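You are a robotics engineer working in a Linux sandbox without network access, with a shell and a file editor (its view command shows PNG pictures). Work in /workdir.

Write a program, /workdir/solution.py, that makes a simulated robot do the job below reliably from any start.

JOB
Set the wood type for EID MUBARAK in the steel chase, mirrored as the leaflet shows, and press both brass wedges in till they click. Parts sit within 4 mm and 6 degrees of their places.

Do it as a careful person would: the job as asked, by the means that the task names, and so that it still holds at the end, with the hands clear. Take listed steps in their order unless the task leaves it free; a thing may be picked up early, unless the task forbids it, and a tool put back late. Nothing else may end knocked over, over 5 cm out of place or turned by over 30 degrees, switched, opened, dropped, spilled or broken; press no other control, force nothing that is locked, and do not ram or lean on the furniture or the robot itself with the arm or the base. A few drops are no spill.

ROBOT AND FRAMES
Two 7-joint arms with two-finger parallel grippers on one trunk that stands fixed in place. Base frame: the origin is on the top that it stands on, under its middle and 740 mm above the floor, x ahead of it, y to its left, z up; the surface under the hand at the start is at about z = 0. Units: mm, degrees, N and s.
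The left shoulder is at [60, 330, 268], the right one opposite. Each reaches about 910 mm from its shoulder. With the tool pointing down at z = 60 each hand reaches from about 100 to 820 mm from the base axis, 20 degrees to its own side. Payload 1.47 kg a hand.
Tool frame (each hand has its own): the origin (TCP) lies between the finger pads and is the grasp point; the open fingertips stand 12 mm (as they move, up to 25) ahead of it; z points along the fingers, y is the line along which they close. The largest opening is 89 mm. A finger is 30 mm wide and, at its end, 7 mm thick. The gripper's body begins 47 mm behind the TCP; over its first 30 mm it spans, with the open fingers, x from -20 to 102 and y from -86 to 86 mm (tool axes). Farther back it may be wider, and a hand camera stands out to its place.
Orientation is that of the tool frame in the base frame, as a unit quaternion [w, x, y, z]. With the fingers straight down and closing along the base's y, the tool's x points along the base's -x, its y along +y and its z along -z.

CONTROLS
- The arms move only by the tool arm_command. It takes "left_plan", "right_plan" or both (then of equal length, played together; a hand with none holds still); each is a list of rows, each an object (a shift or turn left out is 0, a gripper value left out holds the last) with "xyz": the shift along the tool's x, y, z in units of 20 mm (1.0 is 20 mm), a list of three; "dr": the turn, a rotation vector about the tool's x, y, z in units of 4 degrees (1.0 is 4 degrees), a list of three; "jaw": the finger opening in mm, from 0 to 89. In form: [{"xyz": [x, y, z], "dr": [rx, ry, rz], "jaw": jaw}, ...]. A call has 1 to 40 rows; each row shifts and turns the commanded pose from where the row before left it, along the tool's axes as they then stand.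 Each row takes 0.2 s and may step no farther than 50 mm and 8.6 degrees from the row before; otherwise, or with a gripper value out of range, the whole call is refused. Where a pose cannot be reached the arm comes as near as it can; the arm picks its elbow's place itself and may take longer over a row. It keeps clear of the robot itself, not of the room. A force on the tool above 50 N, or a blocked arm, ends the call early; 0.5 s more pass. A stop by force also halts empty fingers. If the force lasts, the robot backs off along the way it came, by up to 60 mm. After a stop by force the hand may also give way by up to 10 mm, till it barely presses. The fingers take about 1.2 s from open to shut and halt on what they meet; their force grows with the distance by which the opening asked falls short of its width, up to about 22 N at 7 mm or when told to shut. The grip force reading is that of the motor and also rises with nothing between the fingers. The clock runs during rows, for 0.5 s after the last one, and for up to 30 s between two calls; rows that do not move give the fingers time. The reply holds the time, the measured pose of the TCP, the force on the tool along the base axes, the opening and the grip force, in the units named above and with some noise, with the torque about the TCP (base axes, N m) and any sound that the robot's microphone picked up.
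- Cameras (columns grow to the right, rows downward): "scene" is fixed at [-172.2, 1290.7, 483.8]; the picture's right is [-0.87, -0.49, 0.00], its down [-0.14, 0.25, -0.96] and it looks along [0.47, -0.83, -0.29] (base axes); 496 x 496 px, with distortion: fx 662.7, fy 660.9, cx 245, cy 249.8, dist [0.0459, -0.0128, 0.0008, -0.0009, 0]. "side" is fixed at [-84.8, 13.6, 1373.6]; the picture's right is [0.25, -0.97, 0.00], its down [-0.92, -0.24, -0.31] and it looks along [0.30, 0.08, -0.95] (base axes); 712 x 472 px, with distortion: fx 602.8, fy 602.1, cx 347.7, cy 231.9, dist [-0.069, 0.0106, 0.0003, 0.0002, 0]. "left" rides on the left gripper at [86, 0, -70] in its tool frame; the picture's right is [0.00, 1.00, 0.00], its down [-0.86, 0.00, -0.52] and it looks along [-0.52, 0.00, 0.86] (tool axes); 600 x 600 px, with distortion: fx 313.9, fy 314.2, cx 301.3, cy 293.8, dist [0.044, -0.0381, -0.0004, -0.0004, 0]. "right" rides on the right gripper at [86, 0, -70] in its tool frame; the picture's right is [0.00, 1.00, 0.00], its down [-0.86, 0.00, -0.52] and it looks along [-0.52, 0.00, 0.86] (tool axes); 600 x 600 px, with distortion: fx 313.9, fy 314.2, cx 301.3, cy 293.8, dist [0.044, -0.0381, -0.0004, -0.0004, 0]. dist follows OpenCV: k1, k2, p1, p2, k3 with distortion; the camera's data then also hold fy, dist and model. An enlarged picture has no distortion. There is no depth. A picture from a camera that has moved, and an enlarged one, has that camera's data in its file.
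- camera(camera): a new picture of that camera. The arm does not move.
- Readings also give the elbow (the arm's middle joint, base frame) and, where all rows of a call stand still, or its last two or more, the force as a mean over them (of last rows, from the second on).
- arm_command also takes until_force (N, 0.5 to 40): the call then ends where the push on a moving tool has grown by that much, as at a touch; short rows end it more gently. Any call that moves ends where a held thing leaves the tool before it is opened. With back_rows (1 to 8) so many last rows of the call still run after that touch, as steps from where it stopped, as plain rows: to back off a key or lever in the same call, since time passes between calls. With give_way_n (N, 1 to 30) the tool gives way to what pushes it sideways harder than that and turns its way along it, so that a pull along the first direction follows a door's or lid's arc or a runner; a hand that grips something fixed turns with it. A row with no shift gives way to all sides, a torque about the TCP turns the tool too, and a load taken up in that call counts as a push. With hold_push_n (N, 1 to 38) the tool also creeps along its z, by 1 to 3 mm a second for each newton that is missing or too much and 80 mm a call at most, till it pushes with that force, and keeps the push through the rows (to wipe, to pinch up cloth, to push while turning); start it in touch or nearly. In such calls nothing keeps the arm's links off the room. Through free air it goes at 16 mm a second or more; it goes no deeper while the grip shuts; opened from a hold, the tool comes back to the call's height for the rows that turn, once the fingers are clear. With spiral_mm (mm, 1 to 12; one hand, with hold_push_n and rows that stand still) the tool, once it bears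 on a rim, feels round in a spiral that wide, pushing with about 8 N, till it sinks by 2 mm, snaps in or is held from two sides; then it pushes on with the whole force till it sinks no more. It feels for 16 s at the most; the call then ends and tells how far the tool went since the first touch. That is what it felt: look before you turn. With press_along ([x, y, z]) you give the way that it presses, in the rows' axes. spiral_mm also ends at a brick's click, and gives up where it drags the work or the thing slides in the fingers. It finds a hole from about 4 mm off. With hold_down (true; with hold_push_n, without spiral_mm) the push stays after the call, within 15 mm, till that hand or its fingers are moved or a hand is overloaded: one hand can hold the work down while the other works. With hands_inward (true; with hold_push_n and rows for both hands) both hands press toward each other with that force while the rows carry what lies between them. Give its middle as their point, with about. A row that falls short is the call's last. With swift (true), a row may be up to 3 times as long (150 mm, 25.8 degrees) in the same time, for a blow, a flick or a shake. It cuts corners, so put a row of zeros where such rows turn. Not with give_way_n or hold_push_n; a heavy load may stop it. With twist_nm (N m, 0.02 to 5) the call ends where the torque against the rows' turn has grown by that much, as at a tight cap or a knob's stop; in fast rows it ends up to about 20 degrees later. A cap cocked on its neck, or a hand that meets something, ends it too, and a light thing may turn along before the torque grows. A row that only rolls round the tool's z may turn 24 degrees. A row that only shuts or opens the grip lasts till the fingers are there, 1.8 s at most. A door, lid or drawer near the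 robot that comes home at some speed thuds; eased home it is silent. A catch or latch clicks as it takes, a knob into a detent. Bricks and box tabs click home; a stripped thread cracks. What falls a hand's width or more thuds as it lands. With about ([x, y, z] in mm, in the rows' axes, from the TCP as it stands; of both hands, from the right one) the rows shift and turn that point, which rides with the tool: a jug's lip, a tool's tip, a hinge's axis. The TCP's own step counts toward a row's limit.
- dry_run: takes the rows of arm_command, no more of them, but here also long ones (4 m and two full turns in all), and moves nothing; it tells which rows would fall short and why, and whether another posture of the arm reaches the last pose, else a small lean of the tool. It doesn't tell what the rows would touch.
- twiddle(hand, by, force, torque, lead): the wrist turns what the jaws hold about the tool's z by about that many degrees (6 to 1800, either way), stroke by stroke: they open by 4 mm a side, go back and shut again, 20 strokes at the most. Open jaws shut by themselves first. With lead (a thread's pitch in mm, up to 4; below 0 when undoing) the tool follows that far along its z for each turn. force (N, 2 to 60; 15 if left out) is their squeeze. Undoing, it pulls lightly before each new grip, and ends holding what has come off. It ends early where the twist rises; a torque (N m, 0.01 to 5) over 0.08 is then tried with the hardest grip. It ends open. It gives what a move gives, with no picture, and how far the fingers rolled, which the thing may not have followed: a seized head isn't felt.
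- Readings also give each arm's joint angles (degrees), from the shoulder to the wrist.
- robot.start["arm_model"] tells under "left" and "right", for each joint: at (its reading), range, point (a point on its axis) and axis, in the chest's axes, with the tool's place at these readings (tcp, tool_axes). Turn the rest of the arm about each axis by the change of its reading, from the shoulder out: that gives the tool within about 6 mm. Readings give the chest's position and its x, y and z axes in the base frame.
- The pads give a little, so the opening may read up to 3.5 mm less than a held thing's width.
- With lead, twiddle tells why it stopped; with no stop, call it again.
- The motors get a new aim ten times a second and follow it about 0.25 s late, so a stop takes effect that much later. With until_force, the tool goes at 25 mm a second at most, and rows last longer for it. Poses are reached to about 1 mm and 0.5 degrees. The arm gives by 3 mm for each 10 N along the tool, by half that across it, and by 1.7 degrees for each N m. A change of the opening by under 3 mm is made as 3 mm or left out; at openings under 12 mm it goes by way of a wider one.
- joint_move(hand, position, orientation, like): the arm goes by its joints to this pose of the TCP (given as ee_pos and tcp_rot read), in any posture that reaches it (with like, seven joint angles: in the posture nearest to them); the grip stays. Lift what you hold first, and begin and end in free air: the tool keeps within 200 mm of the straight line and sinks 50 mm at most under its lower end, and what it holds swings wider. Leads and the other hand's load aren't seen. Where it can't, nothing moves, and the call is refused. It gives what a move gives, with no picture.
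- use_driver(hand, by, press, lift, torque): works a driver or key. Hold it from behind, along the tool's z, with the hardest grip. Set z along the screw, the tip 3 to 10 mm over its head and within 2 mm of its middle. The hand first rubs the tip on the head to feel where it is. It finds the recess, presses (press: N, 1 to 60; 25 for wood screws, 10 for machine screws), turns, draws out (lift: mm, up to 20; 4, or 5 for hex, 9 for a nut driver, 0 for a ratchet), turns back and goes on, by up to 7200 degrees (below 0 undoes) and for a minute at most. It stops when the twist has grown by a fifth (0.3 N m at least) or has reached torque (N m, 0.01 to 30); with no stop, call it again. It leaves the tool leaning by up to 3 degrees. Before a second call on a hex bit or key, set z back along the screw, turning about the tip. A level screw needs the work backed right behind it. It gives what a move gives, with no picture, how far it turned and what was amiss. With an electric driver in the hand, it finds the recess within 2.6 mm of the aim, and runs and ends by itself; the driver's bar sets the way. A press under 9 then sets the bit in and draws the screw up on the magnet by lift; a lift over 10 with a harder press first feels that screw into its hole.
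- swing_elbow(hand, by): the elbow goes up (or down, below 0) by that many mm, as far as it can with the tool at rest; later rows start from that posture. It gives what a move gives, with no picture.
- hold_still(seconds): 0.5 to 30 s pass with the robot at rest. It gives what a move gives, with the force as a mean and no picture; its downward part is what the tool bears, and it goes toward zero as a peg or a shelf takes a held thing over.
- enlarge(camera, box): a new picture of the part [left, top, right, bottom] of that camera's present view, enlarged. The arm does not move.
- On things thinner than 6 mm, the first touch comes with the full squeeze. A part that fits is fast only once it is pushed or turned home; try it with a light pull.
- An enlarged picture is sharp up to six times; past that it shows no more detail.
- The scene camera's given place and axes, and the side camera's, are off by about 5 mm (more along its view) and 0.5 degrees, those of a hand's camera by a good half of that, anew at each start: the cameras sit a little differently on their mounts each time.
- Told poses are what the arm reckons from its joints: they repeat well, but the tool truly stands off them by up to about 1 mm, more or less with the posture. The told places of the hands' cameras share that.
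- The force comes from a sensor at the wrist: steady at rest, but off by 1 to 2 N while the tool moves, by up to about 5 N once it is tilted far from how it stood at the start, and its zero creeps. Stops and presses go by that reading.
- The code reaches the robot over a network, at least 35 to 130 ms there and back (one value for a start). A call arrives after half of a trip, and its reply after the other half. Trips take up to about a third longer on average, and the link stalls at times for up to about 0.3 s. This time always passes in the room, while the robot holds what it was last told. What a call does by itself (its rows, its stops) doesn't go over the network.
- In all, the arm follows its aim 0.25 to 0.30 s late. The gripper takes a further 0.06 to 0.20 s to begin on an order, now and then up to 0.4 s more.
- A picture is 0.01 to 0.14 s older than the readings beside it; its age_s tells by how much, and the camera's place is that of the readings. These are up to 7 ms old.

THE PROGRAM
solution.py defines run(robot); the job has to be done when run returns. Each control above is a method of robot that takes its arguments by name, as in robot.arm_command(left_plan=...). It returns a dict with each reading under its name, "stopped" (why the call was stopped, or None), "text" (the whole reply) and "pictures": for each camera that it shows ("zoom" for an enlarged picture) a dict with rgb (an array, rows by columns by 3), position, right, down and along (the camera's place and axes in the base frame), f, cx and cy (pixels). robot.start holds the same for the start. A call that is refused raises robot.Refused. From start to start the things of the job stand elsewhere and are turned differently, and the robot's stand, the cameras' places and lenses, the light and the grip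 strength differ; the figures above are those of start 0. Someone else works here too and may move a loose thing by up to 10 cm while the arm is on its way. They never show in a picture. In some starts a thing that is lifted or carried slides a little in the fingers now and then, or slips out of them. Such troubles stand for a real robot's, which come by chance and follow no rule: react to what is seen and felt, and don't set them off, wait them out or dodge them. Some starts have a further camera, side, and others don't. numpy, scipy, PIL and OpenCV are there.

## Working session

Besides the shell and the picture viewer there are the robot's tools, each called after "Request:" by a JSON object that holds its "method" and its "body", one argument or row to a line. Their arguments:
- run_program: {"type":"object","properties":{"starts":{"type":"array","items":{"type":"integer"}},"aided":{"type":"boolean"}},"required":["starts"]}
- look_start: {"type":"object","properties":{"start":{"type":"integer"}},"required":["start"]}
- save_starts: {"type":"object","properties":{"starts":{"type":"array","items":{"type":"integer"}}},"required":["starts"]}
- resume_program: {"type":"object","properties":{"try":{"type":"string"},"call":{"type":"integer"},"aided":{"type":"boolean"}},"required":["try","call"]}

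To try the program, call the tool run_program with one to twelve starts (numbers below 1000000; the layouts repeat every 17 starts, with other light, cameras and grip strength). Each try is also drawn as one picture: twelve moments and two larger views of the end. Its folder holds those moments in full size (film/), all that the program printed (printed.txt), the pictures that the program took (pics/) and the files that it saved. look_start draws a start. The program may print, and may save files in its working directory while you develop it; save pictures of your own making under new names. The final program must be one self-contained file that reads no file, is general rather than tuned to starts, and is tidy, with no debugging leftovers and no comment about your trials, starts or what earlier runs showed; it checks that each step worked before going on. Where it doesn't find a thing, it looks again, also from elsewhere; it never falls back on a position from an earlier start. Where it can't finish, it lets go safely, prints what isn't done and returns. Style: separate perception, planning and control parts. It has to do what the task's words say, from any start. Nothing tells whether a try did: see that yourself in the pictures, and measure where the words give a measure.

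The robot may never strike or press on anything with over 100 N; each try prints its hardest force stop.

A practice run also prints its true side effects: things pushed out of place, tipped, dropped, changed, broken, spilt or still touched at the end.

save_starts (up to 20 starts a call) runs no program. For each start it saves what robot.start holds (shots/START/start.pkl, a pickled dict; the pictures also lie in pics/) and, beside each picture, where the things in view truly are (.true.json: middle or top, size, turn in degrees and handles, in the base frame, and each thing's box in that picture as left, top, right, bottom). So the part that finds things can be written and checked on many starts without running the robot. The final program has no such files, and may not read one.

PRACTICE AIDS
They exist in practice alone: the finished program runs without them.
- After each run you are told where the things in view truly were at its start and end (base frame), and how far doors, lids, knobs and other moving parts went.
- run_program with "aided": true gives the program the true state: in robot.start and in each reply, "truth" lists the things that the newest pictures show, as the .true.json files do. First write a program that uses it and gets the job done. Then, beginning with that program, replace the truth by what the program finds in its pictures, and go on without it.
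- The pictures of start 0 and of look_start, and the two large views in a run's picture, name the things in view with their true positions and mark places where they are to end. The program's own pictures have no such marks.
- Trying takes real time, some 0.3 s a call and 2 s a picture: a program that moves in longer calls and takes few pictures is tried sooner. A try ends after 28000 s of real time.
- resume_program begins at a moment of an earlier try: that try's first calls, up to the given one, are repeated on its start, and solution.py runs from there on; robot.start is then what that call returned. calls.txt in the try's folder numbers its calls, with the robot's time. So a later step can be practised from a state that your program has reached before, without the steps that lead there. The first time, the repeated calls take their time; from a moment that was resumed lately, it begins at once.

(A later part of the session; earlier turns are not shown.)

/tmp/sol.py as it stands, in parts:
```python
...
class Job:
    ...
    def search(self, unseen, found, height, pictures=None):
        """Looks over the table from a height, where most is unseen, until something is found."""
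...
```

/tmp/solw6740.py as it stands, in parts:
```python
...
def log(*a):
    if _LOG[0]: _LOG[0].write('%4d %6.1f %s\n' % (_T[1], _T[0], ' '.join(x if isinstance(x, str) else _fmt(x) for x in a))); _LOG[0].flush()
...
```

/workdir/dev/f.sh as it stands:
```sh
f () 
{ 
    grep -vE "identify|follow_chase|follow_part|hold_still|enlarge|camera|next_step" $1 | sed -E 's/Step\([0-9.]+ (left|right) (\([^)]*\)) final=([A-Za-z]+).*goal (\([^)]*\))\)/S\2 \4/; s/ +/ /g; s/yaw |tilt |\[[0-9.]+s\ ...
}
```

```bash
cd /workdir; cat src/12_scene.py
```

```text
# ---- What is known of the scene ----

SHARP = 0.75


class Part:
    """A block or a wedge. It may not be sure yet where a block's glyph or a wedge's tapered end is.
    The pose of a part that a hand has put down is known by feel."""

    def __init__(self, kind, pose, sure=True):
        self.kind, self.pose, self.sure = kind, pose, sure
        self.slot = None
        self.held = self.felt = False

    @property
    def is_bare(self):
        return not self.sure and self.kind != "wedge"

    @property
    def shapes(self):
        """The sets of shapes by which it is followed, the more exact one first."""
        return (BARE_SHAPES,) if self.is_bare else (SHAPES, SECOND_SHAPES)


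class Scene:
    def __init__(self):
        self.leaflet = self.chase = None
        self.boards, self.parts = [], []
        self.table_points, self.bumps, self.last_seen = [], [], {}

    def forget(self, part):
        self.parts.remove(part)
        self.last_seen[part.kind] = part.pose[:3, 3]

    def boxes(self, without=None):
        boxes = [body(part.kind, part.pose) for part in self.parts if part is not without and not part.held]
        boxes += [Box(board @ shift(z=BOARD_HALF[2]), BOARD_HALF) for board in self.boards]
        return boxes + ([] if self.chase is None else [Box(self.chase @ shift(z=CHASE_HALF[2]), CHASE_HALF)])

    def bodies(self, without=None):
        return [Box(part.pose, HALF[part.kind] + 0.3 * part.held - 0.2) for part in self.parts if part is not without]

    def blockers(self, place, without=None):
        """The things that may hide a part at a place."""
        walls = [] if self.chase is None else [Box(self.chase @ wall.pose, wall.half) for wall in CHASE_WALLS]
        return ([box for box in self.bodies(without) if box_distance(box, place) < 90]
                + [box for box in walls if box_distance(box, place) < 35])

    def loose(self, kind):
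        return [part for part in self.parts if part.kind == kind and part.slot is None]

    def in_slot(self, slot):
        return next((part for part in self.parts if part.slot is slot), None)

    def lacks(self, kind):
        return sum(part.kind == kind for part in self.parts) < sum(slot.kind == kind for slot in SLOTS)

    def is_complete(self):
        return self.chase is not None and not any(self.lacks(kind) for kind in HALF)

    def open_table(self):
        """The cells of the table's plane that are neither under the leaflet nor behind the wall."""
        x, y, _ = np.moveaxis(apply(inverse(self.leaflet), TABLE), -1, 0)
        return (y < WALL_BEHIND_LEAFLET) & ~((np.abs(x) < LEAFLET_SIZE[0] / 2) & (y > 0))

    def is_on_table(self, places):
        """Whether places lie between things that were seen standing on the table."""
        points = np.array(self.table_points + [corner[:2] for box in self.boxes() for corner in corners(box)])
        return Delaunay(points).find_simplex(places[:, :2]) >= 0

    def over_chase(self, places, rim=0.0):
        if self.chase is None:
            return np.zeros(np.shape(places)[:-1], bool)
        return (np.abs(apply(inverse(self.chase), places)[..., :2]) < CHASE_HALF[:2] + rim).all(-1)

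    def floors(self, place, without=None):
        """The heights at which a part's lowest corner may be at a place, each with a doubt about it."""
        if self.over_chase(place, -10):
            floors = {CHASE_FLOOR: 0.0, CHASE_TOP: 0.0}
        else:
            off_board = min((box_distance(Box(board, BOARD_HALF + 100 * Z), place) for board in self.boards), default=99)
            floors = {0.0: 0.08 * (off_board < -15), 2 * BOARD_HALF[2]: 0.04 * len(self.boards) * (off_board > 15)}
            if self.over_chase(place, 10):
                floors[CHASE_TOP] = 0.0
        for part in self.parts:
            box = body(part.kind, part.pose)
            if part is not without and not part.held and box_distance(box, np.r_[place[:2], part.pose[2, 3]]) < 5:
                floors[corners(box)[:, 2].max()] = 0.02
        return floors

    def well_seen(self, picture, balls, steepest=50.0):
        """The cells of the table over which a picture would show a part well; the balls hide some."""
        rays = TABLE + 20 * Z - picture.eye
        seen = self.open_table() & (np.linalg.norm(rays[..., :2], axis=-1) < -rays[..., 2] * np.tan(np.radians(steepest)))
        for offset in (20 * X, -20 * X, 20 * Y, -20 * Y):
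            seen[seen] = picture.sees(TABLE[seen] + 20 * Z + offset, [body(p.kind, p.pose) for p in self.parts if p.held])
        ways, centres = unit(rays[seen]), balls[:, :3] - picture.eye
        along = np.clip(ways @ centres.T, 0, np.linalg.norm(rays[seen], axis=1)[:, None])
        seen[seen] = (np.sum(centres ** 2, 1) - 2 * along * (ways @ centres.T) + along ** 2 > (0.85 * balls[:, 3]) ** 2).all(1)
        return seen

    def shows_set_type(self, picture):
        """Whether a picture shows any of the blocks that are set, still in its place."""
        return any(share(fit([picture], SHAPES[part.kind], part.pose, (2, 2, 1, 1, 1, 1), 3.0)) > 0.7
                   for part in self.parts if part.slot and part.kind not in ("I", "wedge"))

    def follow_chase(self, picture, search=False):
        """Finds the chase anew in a picture, with what lies in it; tells whether it did."""
        pose = None
        if self.chase is not None:
            guess = flat(*self.chase[:2, 3], 0, yaw_of(self.chase))
            found = fit([picture], SHAPES["chase"], guess, (2, 30, 1, 0.3, 0.3, 30), 5.0, self.bodies(), guess[:3, :3])
            unmoved = distance(found.pose, self.chase) < 4 and angle_between(found.pose, self.chase) < 1.5
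            if is_chase(found) and (unmoved or found.firmness > FIRM):
                pose = found.pose
            elif unmoved and found.hits > 70 and self.shows_set_type(picture):
                pose = found.pose
        if pose is None and search:
            pose = find_chase(picture, self.open_table(), [body(p.kind, p.pose) for p in self.parts if p.held])
        if pose is None:
            return False
        for part in self.parts:
            if self.over_chase(part.pose[:3, 3]) and not part.held:
                part.pose = pose @ inverse(self.chase) @ part.pose
        self.chase = pose
        return True

    def follow_part(self, picture, part):
        """Finds a part anew, near where it was thought to be; tells whether it did."""
        kind, place = part.kind, part.pose[:3, 3]
        blockers = self.blockers(place, part)
        levelled = shift(*place) @ level(part.pose, upper_axis(part.pose))
        for felt, shapes in itertools.product((True, False)[not part.felt:], part.shapes):
            if felt:
                found = min((fit([picture], shapes[kind], guess, (3, 3, 0.7, 1, 1, 3), 3.0, blockers)
                             for guess in (part.pose, levelled)), key=lambda option: option.error)
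            else:
                found = track(picture, kind, part.pose, self.floors(place, part), blockers, shapes)
            least = 0.7 if shapes[kind].measure is None else 0.8
            if share(found) > least + 0.06 * felt and angle_between(found.pose, part.pose) < 32:
                if kind != "wedge" or shows_brass(picture, found.pose, blockers):
                    part.pose, part.felt = found.pose, felt
                    return True
        return False

    def is_in_view(self, picture, part):
        shape = part.shapes[0 if part.pose[2, 2] > 0.9 else -1][part.kind]
        points = apply(part.pose, shape.edges(apply(inverse(part.pose), picture.eye))[0])
        return len(points) > 30 and picture.sees(points, self.blockers(part.pose[:3, 3], part)).mean() > 0.6

    def unknown_spots(self, picture, mask):
        """Places in a picture that look like a part where none is known: whether of brass, and where."""
        if not mask.any():
            return []
        spots = [(True, place) for _, place in spot_brass(picture, mask)]
        spots += [(False, place) for score, place in spot_type(picture, mask) if score > 0.7 or not self.over_chase(place, 8)]
        known = [part for part in self.parts if not part.held]
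        return [(brass, place) for brass, place in spots
                if all(box_distance(body(part.kind, part.pose), place - 8 * Z * (not brass)) > 5 for part in known)]

    def identify(self, picture, brass, place):
        """Adds the part that a picture shows at a spot, if it shows one."""
        blockers, floors = self.blockers(place), self.floors(place)
        if brass:
            fits = wedge_fits(picture, place, floors, blockers)
            part = Part("wedge", fits[0].pose, is_clear_cut(fits))
            certain = share(fits[0]) > 0.6 and shows_brass(picture, part.pose, blockers)
        else:
            kind, found = identify_type(picture, place, blockers)
            if kind is None:
                return None
            found = settle(picture, kind, found, floors, blockers)
            part, certain = Part(kind, found.pose), share(found) > 0.8
        if not certain or any(distance(other.pose, part.pose) < 11 for other in self.parts):
            return None
        if not self.lacks(part.kind) and (self.over_chase(place, 8) or not self.loose(part.kind)):
            return None
        self.parts.append(part)
        self.table_points.append(part.pose[:2, 3])
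        return part

    def take_in(self, picture, mask):
        """Brings the parts over the masked cells up to date with a sharp picture; gives those seen again."""
        seen = []
        for part in list(self.parts):
            place = part.pose[:3, 3]
            if part.held or not mask[cells_of(place)] or picture.pixel_size(place) > SHARP:
                continue
            if self.is_in_view(picture, part):
                if self.follow_part(picture, part):
                    seen.append(part)
                elif part.slot is None:
                    self.forget(part)
        for brass, place in self.unknown_spots(picture, mask)[:6]:
            if picture.pixel_size(place) < SHARP:
                self.identify(picture, brass, place)
        self.raise_sunken()
        return seen

    def raise_sunken(self):
        """Raises the parts that were seen a little too low onto the table or the board."""
        for part in self.parts:
            if not part.held and not self.over_chase(part.pose[:3, 3]):
                depths = np.array([0, 2 * BOARD_HALF[2]]) - lowest(part.kind, part.pose)
                part.pose = shift(z=depths[depths < 2.5].max(initial=0)) @ part.pose

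    def find_tumbled(self, picture, kind, near, radius):
        """Adds a block of this kind that leans or lies on its side near a place, if the picture shows one."""
        places = grid(*[np.arange(-radius, radius + 1, 36)] * 2, [22]).reshape(-1, 3) + near * (1, 1, 0)
        known = self.bodies()
        guesses = [guess for guess in tumbled_guesses(picture, kind, places[picture.sees(places)])
                   if not any(hides(box, picture.eye, apply(guess, [HALF[kind] * Z - 3 * Z]))[0]
                              and distance(box.pose, guess) < 18 for box in known)]
        fits = [identify_tumbled(picture, kind, guess, self.floors(guess[:3, 3]), self.blockers(guess[:3, 3]))
                for guess in guesses[:16]]
        fits = [found for found in fits if found and all(distance(box.pose, found.pose) > 11 for box in known)]
        if fits:
            self.parts.append(Part(kind, max(fits, key=merit).pose))

    def find_bare(self, pictures, kind, near):
        """Adds a block of this kind that hides its glyph, if the last picture and another show it near a place."""
        picture, known, guesses = pictures[-1], self.bodies(), []
        for guess in bare_guesses(picture, kind, near):
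            is_new = all(distance(guess, other) > 8 or angle_between(guess, other) > 25 for other in guesses)
            if len(guesses) < 10 and is_new and not any(hides(box, picture.eye, guess[:3, 3]) for box in known):
                guesses.append(guess)
        options = []
        for guess in guesses:
            floors, blockers = self.floors(guess[:3, 3]), self.blockers(guess[:3, 3])
            found = fit([picture], BARE_SHAPES[kind], guess, FREE, 3.0, blockers)
            found = settle(picture, kind, found, floors, blockers, BARE_SHAPES)
            if share(found) > 0.75 and all(distance(box.pose, found.pose) > 11 for box in known):
                for other in pictures[:-1]:
                    again = fit([other], BARE_SHAPES[kind], found.pose, (4, 4, 1, 1, 1, 2), 4.0, blockers)
                    if share(again) > 0.72 and min(found.hits, again.hits) > 60:
                        options.append((merit(found) + merit(again), found.pose))
        if options:
            self.parts.append(Part(kind, max(options, key=lambda option: option[0])[1], sure=False))

    def find_glyph(self, pictures, block):
        """Settles how a bare block lies, as far as the pictures tell."""
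        kind, blockers, options = block.kind, self.blockers(block.pose[:3, 3], block), []
        for pose in like_poses(kind, block.pose):
            glyphs, woods = ([fit([picture], shapes[kind], pose, (4, 4, 1, 1, 1, 4), 3.0, blockers)
                              for picture in pictures] for shapes in (SHAPES, BARE_SHAPES))
            options.append((sum(map(merit, glyphs)) + 0.5 * sum(map(merit, woods)), pose, glyphs[-1]))
        _, block.pose, glyph = max(options, key=lambda option: option[0])
        block.sure = share(glyph) > 0.75 and glyph.seen > 0.45 * len(SHAPES[kind].signs)
        block.felt = False

    def find_taper(self, picture, wedge):
        """Settles how a wedge lies, from a picture along its length."""
        place = wedge.pose[:3, 3]
        fits = wedge_fits(picture, place, self.floors(place, wedge), self.blockers(place, wedge))
        if share(fits[0]) > 0.7:
            wedge.pose, wedge.sure, wedge.felt = fits[0].pose, is_clear_cut(fits), False
            self.raise_sunken()

    def follow_held(self, picture, part, tool):
        """Finds how a held part sits in the fingers; tells whether it did."""
        for shapes in part.shapes:
            found = fit_in_hand(picture, shapes, part.kind, part.pose, tool)
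            if share(found) > 0.65:
                part.pose = found.pose
                return True
        return False

    def in_the_way(self, part, pose, room, others):
        """The one of the others that comes nearest to a part in this pose, if it leaves less room; else None."""
        points = apply(pose, grid(*[np.linspace(-half, half, 9) for half in HALF[part.kind]]).reshape(-1, 3))
        gaps = {other: box_distance(body(other.kind, other.pose), points).min() for other in others if other is not part}
        return min((other for other in gaps if gaps[other] < room), key=gaps.get, default=None)

    def misfit(self, part, slot):
        """How far a part is from its place: its shift in the chase's axes, and the angle."""
        goal = self.chase @ slot.pose
        turns = (0, 180) if part.kind in ("I", "wedge") else (0,)
        return apply(inverse(goal), part.pose[:3, 3]), min(angle_between(goal @ turn(Z, a), part.pose) for a in turns)

    def sits(self, part, slot):
        """Whether a part is well within what is allowed; a wedge may still stand proud."""
        offset, angle = self.misfit(part, slot)
        middle, allowed = ((1, 0, 1), (2.8, 2.0, 3.5)) if part.kind == "wedge" else ((0.5, 0, 0), (2.8, 2.0, 2.0))
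        return bool(np.all(np.abs(offset - middle) < allowed)) and angle < 4.5 and not part.is_bare
```

```bash
cd /workdir; grep -n "def lower" -A32 /tmp/src_020/40_job.py; grep -n "SLIDE_FORCE" /tmp/src_020/*.py; cat dev/sum.sh; grep -h "^ *348 " runs/023_start24/log.txt | head -3; ls runs
```

```text
303:    def lower(self, part, step, entry):
304-        """Lowers a held part by feel, eases it past the slot's rim, and slides a block to its neighbour.
305-        Tells whether it got down; if not, it is raised again."""
306-        hands, side, is_wedge = self.hands, step.side, part.kind == "wedge"
307-        in_hand = inverse(hands.aims[side]) @ part.pose
308-        allowed = 11 if not step.final else 5.5 if is_wedge else 2.5
309-        near, bottom = shift(z=LIFT - 8) @ entry, shift(z=1.0 if step.final else -1.0) @ entry
310-        hands.follow(side, [near, *between(near, bottom, 3)], until_force=TOUCH_FORCE)
311-        short = hands.tool(side)[2, 3] - entry[2, 3]
312-        for _ in range(3 * step.final):
313-            if allowed <= short < CHASE_TOP - CHASE_FLOOR + 2:
314-                bottom = shift(z=(3 if is_wedge else 1) - short) @ hands.aims[side]
315-                hands.follow(side, between(hands.aims[side], bottom, 0.7), until_force=EASING_FORCE)
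316-                short = hands.tool(side)[2, 3] - entry[2, 3]
317-        if not step.final and short > 4:
318-            self.scene.bumps.append(step.goal[:3, 3])
319-        is_down = short < allowed and hands.holds(side, step.grasp.width)
320-        if not is_down:
321-            hands.follow(side, lift_of(hands.aims[side], max(LIFT - short, 1)))
322-        elif step.final and not is_wedge:
323-            slid = shift(*self.scene.chase[:3, 0] * (SIDE_GAP + 0.3)) @ bottom
324-            hands.follow(side, between(hands.aims[side], slid, 1.5), until_force=TOUCH_FORCE)
325-        part.pose = hands.aims[side] @ in_hand
326-        return is_down
327-
328-    def find_chase_holding(self, side, part):
329-        """Looks for the chase from higher up, with a part in the hand."""
330-        hands = self.hands
331-        in_hand = inverse(hands.aims[side]) @ part.pose
332-        for _ in range(2):
333-            higher = lift_of(hands.aims[side], 90)
334-            if not self.planner.space(side).can_follow(hands.postures[side], higher) or hands.follow(side, higher):
335-                return False
#!/bin/bash
# sum.sh RUNPREFIX : notable events per start
for d in /workdir/runs/$1_start*; do echo "== $(basename $d) $(tail -2 $d/printed.txt | tr '\n' ' ' | cut -c1-170)"
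grep -E "< take_step.*=> [a-z]|< check.*False|< lower.*=> False|find_tumbled|< press.*False|is_fast|Traceback|> find " $d/log.txt | sed -E 's/Step\(.*\)\) /S /; s/ +/ /g; s/yaw |tilt |\[[0-9.]+s\]//g' | cut -c1-130
echo "   steps $(grep -c '< take_step' $d/log.txt) snaps $(grep -c 'HEARD snap' $d/log.txt) other sounds: $(grep -o 'HEARD.*' $d/log.txt | grep -v snap | tr '\n' ' ')"; done
 348  490.8       . arm left n=5  [373.8, 24.4, 41.9] o=33.9 F [-2.5, -1.7, 1.1] q [-55, 70, 58, 151, -42, -6, -63] STOP stopped in row 5 (left hand): the force on the tool changed by as much as was asked; the commanded pose now li 
 348  490.8       < lower D(373.7 2.1 17.5 yaw -90.2 tilt 0.6) Step(20.7 left (1, 300, 1) final=True g=[-20.8   0.   25.8] open 47 goal (373.0 -1.8 16.3 yaw -90.2 tilt 0.1)) (374.0 25.5 39.8 yaw -88.7 tilt 119.6) => True [0.0s] 
 348  490.8     < put D(373.7 2.1 17.5 yaw -90.2 tilt 0.6) Step(20.7 left (1, 300, 1) final=True g=[-20.8   0.   25.8] open 47 goal (373.0 -1.8 16.3 yaw -90.2 tilt 0.1)) => True [0.4s] 
002_start3
003_start3
004_start3
005_start3
006_start3
007_start3
008_start3
009_start0
009_start5
010_start0
010_start5
011_start0
011_start5
012_start0
012_start2
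012_start3
012_start5
013_start1
013_start10
013_start12
013_start4
013_start6
013_start7
013_start8
013_start9
014_start1
015_start11
015_start13
015_start14
015_start15
015_start16
015_start4
015_start6
015_start8
016_start14
017_start14
018_start14
019_start14
020_start17
020_start18
020_start19
020_start20
020_start22
020_start24
020_start26
020_start27
020_start29
020_start31
021_start22
022_start24
023_start12
023_start24
023_start26
023_start3
```

```bash
cd /workdir; cat > dev/slides.py <<'E'
import re,sys,glob,numpy as np
tot=0;stopped=0;rows=[]
for f in sorted(sum([glob.glob('runs/%s_start*/log.txt'%r) for r in sys.argv[1:]],[])):
    L=open(f).read().split('\n'); out=[]
    for i,l in enumerate(L):
        if '< lower' in l and 'final=True' in l and '=> True' in l and 'wedge' not in l:
            arms=[x for x in L[max(0,i-8):i] if '. arm' in x or '. joi' in x]
            P=[np.array(eval(re.search(r'(\[[^\]]*\]) o=',a).group(1))) for a in arms[-2:]]
            F=[eval(re.search(r'F (\[[^\]]*\])',a).group(1)) for a in arms[-2:]]
            kind=re.search(r'< lower (\w+)',l).group(1)
            mis=next((x for x in L[i:i+60] if '< misfit '+kind+'(' in x and 'slot:'+kind in x),'')
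            m=re.search(r'=> \[(\[.*\]) ([0-9.]+)\]',mis)
            d=np.linalg.norm((P[1]-P[0])[:2]); s='STOP' in arms[-1]
            o=eval(m.group(1)) if m else [np.nan]*3
            out.append('%s:%.1f%s(%.1f,%.1f)'%(kind[:2],d,'!' if s else '',o[0],o[2]))
    print(f[5:16],' '.join(out))
E
python3 dev/slides.py 020 023
```

```text
020_start17 cr:3.4(-0.4,0.9) E:0.7!(-0.9,1.0) I:4.1(-1.1,0.9) D:1.7(0.7,0.9) st:3.8(2.1,0.7) M:2.6(-0.2,0.9) U:4.7(0.2,0.7) B:1.5!(-1.2,0.6) A:3.8(-1.2,1.1) R:3.5(-1.2,1.1) A:3.8(0.3,1.2) K:3.5(1.3,0.8)
020_start18 cr:3.6(-0.1,1.5) E:3.3(0.2,1.2) I:2.9(-0.6,1.0) D:3.6(-0.4,1.1) st:3.8(0.7,0.9) M:4.1(0.1,0.8) U:3.9(-0.4,0.9) B:4.0(0.4,1.2) A:4.4(0.7,1.0) R:2.6(-0.3,1.1) A:3.4(-0.2,1.1) K:4.0(0.3,1.1)
020_start19 cr:2.7(-0.1,0.9) E:4.0(-0.8,1.1) I:3.2(-0.9,1.0) D:3.0(-0.3,1.0) st:4.2(0.4,0.8) M:3.9(0.0,1.1) U:3.5(0.8,0.8) B:4.2(1.2,1.0) A:4.1(1.5,1.1) R:3.8(-1.2,1.1) A:3.4(0.1,1.1) K:4.5(-0.6,1.0)
020_start20 cr:3.9(0.4,0.9) E:3.2(-0.3,1.1) I:4.4(0.9,1.0) D:3.6(-0.3,1.0) st:3.0(-1.8,0.8) st:2.6(0.1,0.9) M:3.2(0.5,0.7) U:3.8(-0.3,1.0) B:4.0(0.6,1.2) A:4.6(0.6,1.1) R:3.6(0.2,1.0) A:3.3(0.6,1.2) K:3.5(-1.0,1.0)
020_start22 cr:2.7(0.5,0.9) E:3.7(-0.0,1.2) I:4.5(-0.3,1.0) D:0.9(-0.4,0.9) st:2.3(-1.6,0.9) st:2.2(-0.2,0.4) st:2.9(0.4,0.8) M:3.8(-0.6,0.9) U:1.7(-0.2,0.7) B:3.7(0.7,1.0) A:3.7(-0.7,1.0) R:2.4(0.2,0.9) A:3.2(0.3,0.9) K:3.4(0.2,0.9)
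020_start24 cr:3.8(0.3,0.9) E:2.6(-4.3,0.2) E:1.5(-4.5,1.2) E:1.9(-1.9,1.1)
020_start26 cr:0.8!(-2.1,1.1) E:3.8(0.3,1.2) I:4.2!(0.5,1.4) D:4.9(-0.2,1.0) st:3.4(0.7,0.9) M:2.9(0.5,1.1) U:3.2(-1.3,0.8) B:3.2(-1.3,1.2) A:3.6(-0.2,1.1) R:3.6(-0.2,0.9) A:0.4!(1.6,0.8) A:3.5(0.2,0.8) K:3.5(-0.7,1.0)
020_start27 cr:3.1(0.6,1.0) E:3.5(0.6,1.2) I:3.7(0.3,1.0) D:4.1(0.4,1.1) st:4.1(0.1,0.9) M:3.6(-1.0,1.0) U:2.0(-1.1,1.4) B:3.6(-1.2,1.2) A:3.9(0.2,1.1) R:3.0!(-0.1,1.3) A:3.3(0.4,1.1) K:3.1(1.2,-0.3)
020_start29 cr:3.5(0.7,0.9) E:4.2(0.9,1.1) I:3.4(0.9,1.0) D:3.8(0.4,1.1) st:2.5(-1.9,0.5) st:3.9(-1.0,0.9) st:3.7(-0.3,0.9) M:3.5(-0.3,1.1) U:1.4(-0.5,1.2) B:3.7(0.4,1.2) A:2.4(-2.0,1.3) R:3.3(-0.4,1.0) A:4.0(0.9,1.3) K:3.9(0.6,1.1)
020_start31 cr:0.8!(-0.8,0.8) E:0.8(0.5,1.0) I:4.1(-0.2,1.0) D:3.4(-0.5,1.2) st:3.2(1.0,0.9) M:4.0(0.1,1.0) U:2.7(-0.6,1.5) B:3.4(-0.4,1.3) A:3.3(-1.3,1.0) R:3.7(-0.8,1.1) A:2.2!(0.6,1.4) K:3.6(-1.2,1.1)
023_start12 cr:4.4(0.3,0.8) E:4.8(0.2,1.0) I:3.6(-0.2,1.0) D:3.6(0.0,1.0) st:5.6(1.1,0.4)
023_start24 cr:3.8!(-0.3,1.1) E:2.5(0.4,1.1) I:4.7(0.2,1.0) D:1.2!(-2.8,1.5) D:0.9!(-2.7,1.7) D:4.7(1.4,1.3) st:4.1(2.2,0.7)
023_start26 cr:1.7!(0.2,1.0) E:2.3(0.1,1.3) I:4.2(0.6,1.0) D:2.4(-0.1,0.9) st:3.7(0.5,1.4)
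023_start3/ cr:4.4(0.8,0.7) E:1.7!(-0.2,2.3) E:3.8(-1.1,1.7) I:3.9(0.9,0.9) D:3.4(-0.3,0.8) st:4.1(0.2,0.8)
```

```bash
cd /workdir; source dev/f.sh; f runs/023_start24/log.txt 70 100 200; cat src/21_space.py; cat /tmp/exp.py
```

```text
 70 91.6 . dry right hand would fall short: row 7 (row 7: the arm would meet the robot's body; short by 23.0 mm and 5.0 degrees; another posture of the arm reaches the last pose)
 71 93.0 . joi right n=0 [40.2, -119.8, 81.5] o=88.8 F [0.2, -0.5, 0.3] q [-124, 49, -129, 171, -140, -24, 12] 
 71 93.0 REFUSED joint_move it found no way there; nothing moved
 72 93.0 . dry right hand would fall short: row 3, 4 (row 3: the arm would meet the robot's body; short by 7.0 mm and 2.0 degrees; another posture of the arm reaches the last pose)
 73 94.1 . joi right n=0 [72.8, -140.1, 89.1] o=88.8 F [0.6, -0.3, 0.3] q [-125, 51, -134, 172, -148, -28, 19] 
 73 94.1 REFUSED joint_move it found no way there; nothing moved
 74 94.1 . dry right hand would fall short: row 1, 2, 3 (row 1: the arm would meet the robot's body; short by 4.0 mm and 1.0 degrees; another posture of the arm reaches the last pose)
 75 95.4 . joi right n=0 [32.5, -83.2, 121.7] o=88.8 F [0.9, -0.4, 0.8] q [-122, 52, -120, 163, -154, -24, 24] 
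 75 95.4 REFUSED joint_move it found no way there; nothing moved
 76 95.4 . dry right hand would fall short: row 4 (row 4: the arm would meet the robot's body; short by 17.0 mm and 5.0 degrees; another posture of the arm reaches the last pose)
 77 96.7 . joi right n=0 [31.6, -83.4, 211.7] o=88.8 F [0.6, -0.6, 0.0] q [-119, 57, -137, 155, -163, -39, 20] 
 77 96.7 REFUSED joint_move it found no way there; nothing moved
 78 96.7 . dry right hand would fall short: row 4 (row 4: the arm would meet the robot's body; short by 20.0 mm and 4.0 degrees; another posture of the arm reaches the last pose)
 79 97.9 . joi right n=0 [72.3, -115.7, 152.6] o=88.8 F [0.6, -0.3, 0.2] q [-123, 56, -137, 164, -159, -35, 24] 
 79 97.9 REFUSED joint_move it found no way there; nothing moved
 80 97.9 . dry right hand would fall short: row 2 (row 2: the arm would meet the robot's body; short by 18.0 mm and 4.0 degrees; another posture of the arm reaches the last pose)
 81 99.5 . joi right n=0 [132.7, -56.0, 159.1] o=88.8 F [0.3, -0.4, 0.0] q [-151, 36, -130, 150, -162, -32, 24] 
 81 99.5 REFUSED joint_move it found no way there; nothing moved
 82 99.5 . dry right hand would fall short: row 5 (row 5: the arm would meet the robot's body; short by 10.0 mm and 0.0 degrees; another posture of the arm reaches the last pose)
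 82 99.5 < travel right [-127.1, 52.7, -137.0, 172.8, -157.6, -31.0, 29.9] (104.6 -162.4 98.9 -138.4 150.5) => False  
 82 99.5 < pick crescent(144.7 -128.0 15.7 84.4 90.5) S(1, 120, 1) (144.0 -128.0 11.5 41.8 180.0) => unreachable  
 82 99.5 < take_step crescent(144.7 -128.0 15.7 84.4 90.5) S(1, 120, 1) (144.0 -128.0 11.5 41.8 180.0) => unreachable  
 82 99.5 TOPPLE no step crescent
 82 99.5 TOPPLED crescent(144.7 -128.0 15.7 84.4 90.5)
 82 99.5 < forget crescent(144.7 -128.0 15.7 84.4 90.5)   
 82 99.5 > fill slot:crescent
 82 99.5 > find_parts crescent
 82 99.5 > look_round crescent [144.7, -128.0, 15.7] 6
 82 99.5 < travel right [35.1, -24.9, 25.5, 153.3, 15.0, 64.9, 4.0] (172.4 -97.7 134.1 45.0 165.2) => False  
 82 99.5 < travel right [30.4, -31.0, 43.4, 153.4, 16.5, 65.4, -32.0] (142.9 -87.0 134.1 90.0 165.2) => False  
 82 99.5 < travel right [10.7, -33.7, 48.8, 152.3, 27.9, 70.1, -8.0] (172.4 -97.7 134.1 45.0 165.2) => False  
 82 99.5 < travel right [56.8, -22.6, 4.1, 153.7, 6.1, 63.3, 12.0] (172.4 -97.7 134.1 45.0 165.2) => False  
 82 99.5 < look_round crescent [144.7, -128.0, 15.7] 6 => False  
 82 99.5 > find fn [144.7, -128.0, 15.7]
 82 99.5 > search arr(160, 230) fn 260
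 83 110.3 . joi right n=0 [-32.0, -269.9, 139.9] o=88.8 F [-0.4, 0.1, -1.2] q [-111, 22, -149, 162, -155, -62, 86] 
 84 113.4 . joi right n=0 [-499.5, -361.3, 235.9] o=88.8 F [0.3, -0.2, -1.2] q [-85, 37, -91, 130, -87, 13, 56] 
 85 115.9 . joi right n=0 [-85.9, -710.7, 66.9] o=88.8 F [-0.4, 0.3, -1.2] q [-58, 1, -51, 151, -77, 19, 84] 
 86 118.4 . joi right n=0 [362.9, -523.3, 136.9] o=88.8 F [-0.3, 0.0, -1.0] q [-12, -16, -11, 152, -34, 45, 114] 
 87 120.3 . joi right n=0 [185.5, -114.6, 173.7] o=88.8 F [-0.2, 0.2, -0.7] q [34, -35, 29, 153, 9, 71, 143] 
 87 120.3 < travel right [35.2, -33.7, 27.9, 152.2, 7.9, 70.7, 144.0] (185.8 -113.1 173.0 -90.0 165.8) => True  
 92 125.0 . joi right n=0 [141.5, 44.2, 173.0] o=88.8 F [-0.3, -0.1, -0.7] q [49, -7, 34, 132, -8, 63, 132] 
 92 125.0 < travel right [49.4, -6.8, 33.7, 131.8, -8.4, 62.8, 132.0] (140.8 45.8 173.0 -45.0 165.8) => True  
 96 126.2 < search arr(160, 230) fn 260 => False  
 96 126.2 > search arr(160, 230) fn 330
 97 129.5 . joi right n=0 [210.0, 0.5, 243.3] o=88.8 F [0.1, -0.1, -0.3] q [69, -25, 4, 140, -14, 61, 79] 
 97 129.5 < travel right [71.8, -24.6, 1.4, 140.1, -14.8, 61.2, 80.0] (209.1 1.8 243.0 -0.0 165.8) => True  


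# ---- Free space, and ways through it ----

JOINT_SPEED = 46.0
WALL_BEHIND_LEAFLET = 190.0


def between(start, end, step=25.0, long_way=False):
    """Poses from the start (left out) to the end, on a straight line."""
    twist = turn_vector(end @ inverse(start))
    half = np.radians(np.linalg.norm(twist)) / 2
    yaw = 2 * np.degrees(np.arctan2(np.sin(half) * unit(twist)[2], np.cos(half)))
    lean = turn_vector(turn(Z, -yaw) @ end @ inverse(start))
    yaw -= 360 * np.sign(yaw) * long_way
    count = int(np.ceil(max(distance(start, end) / step, np.hypot(yaw, np.linalg.norm(lean)) / 8, 1e-3)))
    parts = np.arange(1, count + 1) / count
    poses = np.repeat(start[None], count, 0)
    poses[:, :3, :3] = spin(Z, parts * yaw) @ spin(lean, parts) @ start[:3, :3]
    poses[:, :3, 3] += np.outer(parts, end[:3, 3] - start[:3, 3])
    return poses


def ball_gaps(balls, others):
    apart = np.sqrt(np.maximum(np.sum(balls[..., :, None, :3] ** 2, -1) + np.sum(others[..., None, :, :3] ** 2, -1)
                               - 2 * balls[..., :3] @ others[..., :3].swapaxes(-1, -2), 0))
    return (apart - balls[..., :, None, 3] - others[..., None, :, 3]).min((-1, -2))


def backdrop(leaflet):
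    """Boxes for the leaflet on its stand and for the wall behind it, each with the gap to keep."""
    width, height = LEAFLET_SIZE
    sheet = leaflet @ turn(X, -LEAFLET_LEAN) @ shift(0, 60, height / 2)
    wall = leaflet @ shift(0, WALL_BEHIND_LEAFLET + 1000, 0)
    return [(Box(sheet, np.array([width / 2, 60, height / 2])), 9.0), (Box(wall, np.array([4000, 1000, 4000])), 25.0)]


class Space:
    """The room that one arm has. Its measures tell the slack in mm; below zero something is too near."""

    def __init__(self, arm, tall, low, balls, opening=FULL_OPENING, load=None):
        self.arm, self.tall, self.low, self.balls = arm, tall, low, balls
        self.hand = np.vstack([BODY_BALLS, finger_balls(opening)])
        self.load = None if load is None else np.pad(corners(load), ((0, 0), (0, 1)))

    def hand_slack(self, poses, loaded=False):
        hand = np.vstack([self.hand, self.load]) if loaded and self.load is not None else self.hand
        balls = placed_balls(poses, hand)
        centres, radii = balls[..., :3], balls[..., 3]
        bulky = np.minimum(radii, 4)
        slack = centres[..., 2] - radii - bulky - 2
        for box, gap in self.tall:
            slack = np.minimum(slack, box_distance(box, centres) - radii - gap)
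        near = centres[..., 2] - radii < 60
        if near.any():
            points, margins, least = centres[near], radii[near] + bulky[near] + 1, slack[near]
            around = Box(shift(*(points.max(0) + points.min(0)) / 2), np.ptp(points, axis=0) / 2 + 60)
            for box in self.low:
                if box_distance(around, box.pose[:3, 3]) < np.linalg.norm(box.half):
                    least = np.minimum(least, box_distance(box, points) - margins)
            slack[near] = least
        return np.minimum(slack.min(-1), ball_gaps(balls, np.vstack([self.balls, self.arm.column])) - 6)

    def arm_slack(self, postures):
        balls = self.arm.balls(postures)
        centres, radii = balls[..., :3], balls[..., 3]
        slack = centres[..., 2] - radii - 45
        for box, gap in self.tall:
            slack = np.minimum(slack, box_distance(box, centres) - radii - gap - 12)
        outer = np.concatenate([placed_balls(self.arm.forward(postures)[0], BODY_BALLS), balls[..., -4:, :]], -2)
        return np.min([slack.min(-1), ball_gaps(balls, self.balls) - 10, ball_gaps(outer, balls[..., :4, :]) + 5,
                       ball_gaps(balls[..., -6:, :], self.arm.column)], 0)

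    def slack(self, postures):
        return np.minimum(self.arm_slack(postures), self.hand_slack(self.arm.forward(postures)[0], True))

    def stances(self, pose, onward=(), most=14):
        """Postures at a pose from which the arm can also go on through the onward poses, with those that
        it ends in and the costs."""
        postures = self.arm.postures(pose)
        costs = self.arm.discomfort(postures) if len(postures) else np.zeros(0)
        if len(postures):
            costs[self.arm_slack(postures) < 0] = np.inf
        chosen = []
        while len(chosen) < most and costs.min(initial=np.inf) < 25:
            chosen.append(postures[costs.argmin()])
            costs[np.abs(postures - chosen[-1]).max(1) < 18] = np.inf
        if not chosen:
            return np.zeros((0, 7)), np.zeros((0, 7)), np.zeros(0)
        way, through = self.arm.follow(np.array(chosen), [pose, *onward])
        through &= self.arm_slack(way).min(1) > 0
        first, last = way[through, 0], way[through, -1]
        return first, last, (self.arm.discomfort(way[:, 0]) + self.arm.discomfort(way[:, -1]))[through] / 2

    def can_follow(self, posture, poses):
        way, through = self.arm.follow(posture[None], poses)
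        return through[0] and self.arm_slack(way).min() > min(-5, self.arm_slack(posture) - 5)

    def level_route(self, posture, start, goal, onward):
        """Tool poses that lead to the goal without a change of posture, and leave the arm able to go on."""
        least = min(4, self.hand_slack(np.array([start, goal]), True).min() - 1)
        outward = unit(((start + goal)[:3, 3] / 2 - self.arm.shoulder) * (1, 1, 0))
        routes = []
        for long_way in (False, True)[:1 + (angle_between(start, goal) > 70)]:
            for bulge in (0 * Z, 30 * Z, 60 * X, 70 * outward, -60 * X + 30 * Z, 130 * X, 150 * outward, 110 * Z):
                poses = between(start, goal, 34, long_way)
                poses[:, :3, 3] += np.outer(np.sin(np.pi * np.arange(1, len(poses) + 1) / len(poses)), bulge)
                if len(poses) * 14 < np.linalg.norm(bulge) or self.hand_slack(poses, True).min() < least:
                    continue
                way, through = self.arm.follow(posture[None], [*poses, *onward])
                if through[0] and self.arm_slack(way).min() > min(0, self.arm_slack(posture) - 2):
                    routes.append((0.2 * len(poses) + self.arm.discomfort(way[0, -1]), poses))
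                    break
        return min(routes, key=lambda route: route[0], default=(np.inf, None))

    def tool_way(self, start, end):
        """Tool poses that take the arm from one posture to about another as a joint move would, or None."""
        parts = np.linspace(0, 1, int(np.abs(end - start).max() / 5) + 2)[1:]
        poses = self.arm.forward(start + np.outer(parts, end - start))[0]
        way, through = self.arm.follow(start[None], poses)
        is_like = through[0] and np.abs(way[0, -1] - end).max() < 35
        return poses if is_like and self.can_follow(start, poses) else None

    def joint_way_is_free(self, start, end, least):
        parts = np.linspace(0, 1, int(np.abs(end - start).max() / 4) + 3)
        postures = start + np.outer(parts, end - start)
        places = self.arm.forward(postures)[0][:, :3, 3]
        way = unit(places[-1] - places[0])
        astray = places - places[0] - np.outer(np.clip((places - places[0]) @ way, 0, (places[-1] - places[0]) @ way), way)
        if np.linalg.norm(astray, axis=1).max() > 170 or places[:, 2].min() < min(places[[0, -1], 2]) - 35:
            return False
        from_ends = np.minimum(parts, 1 - parts) * np.abs(end - start).max()
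        return bool(np.all(self.slack(postures) > least + np.minimum(0.5 * from_ends, 14)))

    def waypoints(self, start, goal, count, seed):
        """Postures that may lie on a way between two: above the ends, tucked in, and so many by chance."""
        nodes = []
        for posture in (start, goal):
            pose = self.arm.forward(posture)[0]
            outward = unit((pose[:3, 3] - self.arm.shoulder) * (1, 1, 0))
            for offset in (90 * Z, 180 * Z, 120 * Z + 80 * X, 120 * Z - 80 * X, 60 * Z + 110 * outward):
                way, through = self.arm.follow(posture[None], between(pose, shift(*offset) @ pose, 40))
                nodes += list(way[through, -1])
        for part in (0, 0.25, 0.5, 0.75, 1):
            middle = start + part * (goal - start)
            tucked = np.array([middle[0], -25, 0, 120, 0, 85, middle[6]])
            nodes += [middle + share * (tucked - middle) for share in (0, 0.35, 1) if share or 0 < part < 1]
        chance = np.random.default_rng(seed)
        scattered = start + chance.uniform(0, 1, (count, 1)) * (goal - start) + chance.normal(0, 25, (count, 7))
        return np.vstack([nodes, scattered])

    def shortest_route(self, nodes, least, avoid):
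        """The postures to pass from the first node to the second, itself the last; None if there is no way."""
        times = np.abs(nodes[:, None] - nodes).max(-1) / JOINT_SPEED + 1
        queue, reached = [(0.0, 0.0, [0])], set()
        while queue:
            _, spent, route = heapq.heappop(queue)
            last, ends = route[-1], nodes[route[-2:]]
            if last in reached or any(np.abs(ends - refused).max() < 8 for refused in avoid):
                continue
            if len(route) > 1 and not self.joint_way_is_free(*ends, least):
                continue
            if last == 1:
                return nodes[route[1:]]
            reached.add(last)
            for k in set(range(len(nodes))) - reached:
                so_far = spent + times[last, k]
                heapq.heappush(queue, (so_far + times[k, 1] * (k != 1), so_far, route + [k]))
        return None

    def joint_route(self, start, goal, avoid=()):
        """Postures to pass by joint moves on the way to the goal, itself the last; None if none are found.
        The pairs of postures to avoid are moves that the robot has refused."""
        slack = self.slack(np.array([start, goal]))
        if slack[1] < -8:
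            return None
        least = min(slack.min() - 1, 0)
        for count in (24, 200):
            nodes = self.waypoints(start, goal, count, len(avoid))
            nodes = nodes[(self.slack(nodes) > least + 8) & (self.arm.spare(nodes) > 8)]
            route = self.shortest_route(np.vstack([start, goal, nodes]), least, avoid)
            if route is not None:
                return route
        return None

def _run(robot):
    job = Job(robot); job.survey()
    scene, planner = job.scene, job.planner
    def topple(kind, ups):
        if scene.lacks(kind): job.find_parts(kind)
        part = scene.loose(kind)[0]
        for up in ups:
            failed = []
            for attempt in range(5):
                if part not in scene.parts: return
                step = next((s for spot in planner.spots(part) for s in planner.put_downs(part, up, spot, (0, 40, -40, 80, -80, 120, -120, 160), failed)), None)
                if step is None: log('TOPPLE no step', kind); break
                amiss = job.take_step(part, step)
                if not amiss: break
                failed.append(step.key)
        log('TOPPLED', part)
        if part in scene.parts: scene.forget(part)
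    try:
        plan = (('crescent', [X, -Z]), ('E', [X, -Z]), ('I', [X]), ('D', [-X]), ('star', [X, -Z]))
        for (kind, ups), slot in zip(plan, SLOTS):
            topple(kind, ups); job.fill(slot)
    except CannotFinish as e: print('cannot', e)
    job.let_go()
```

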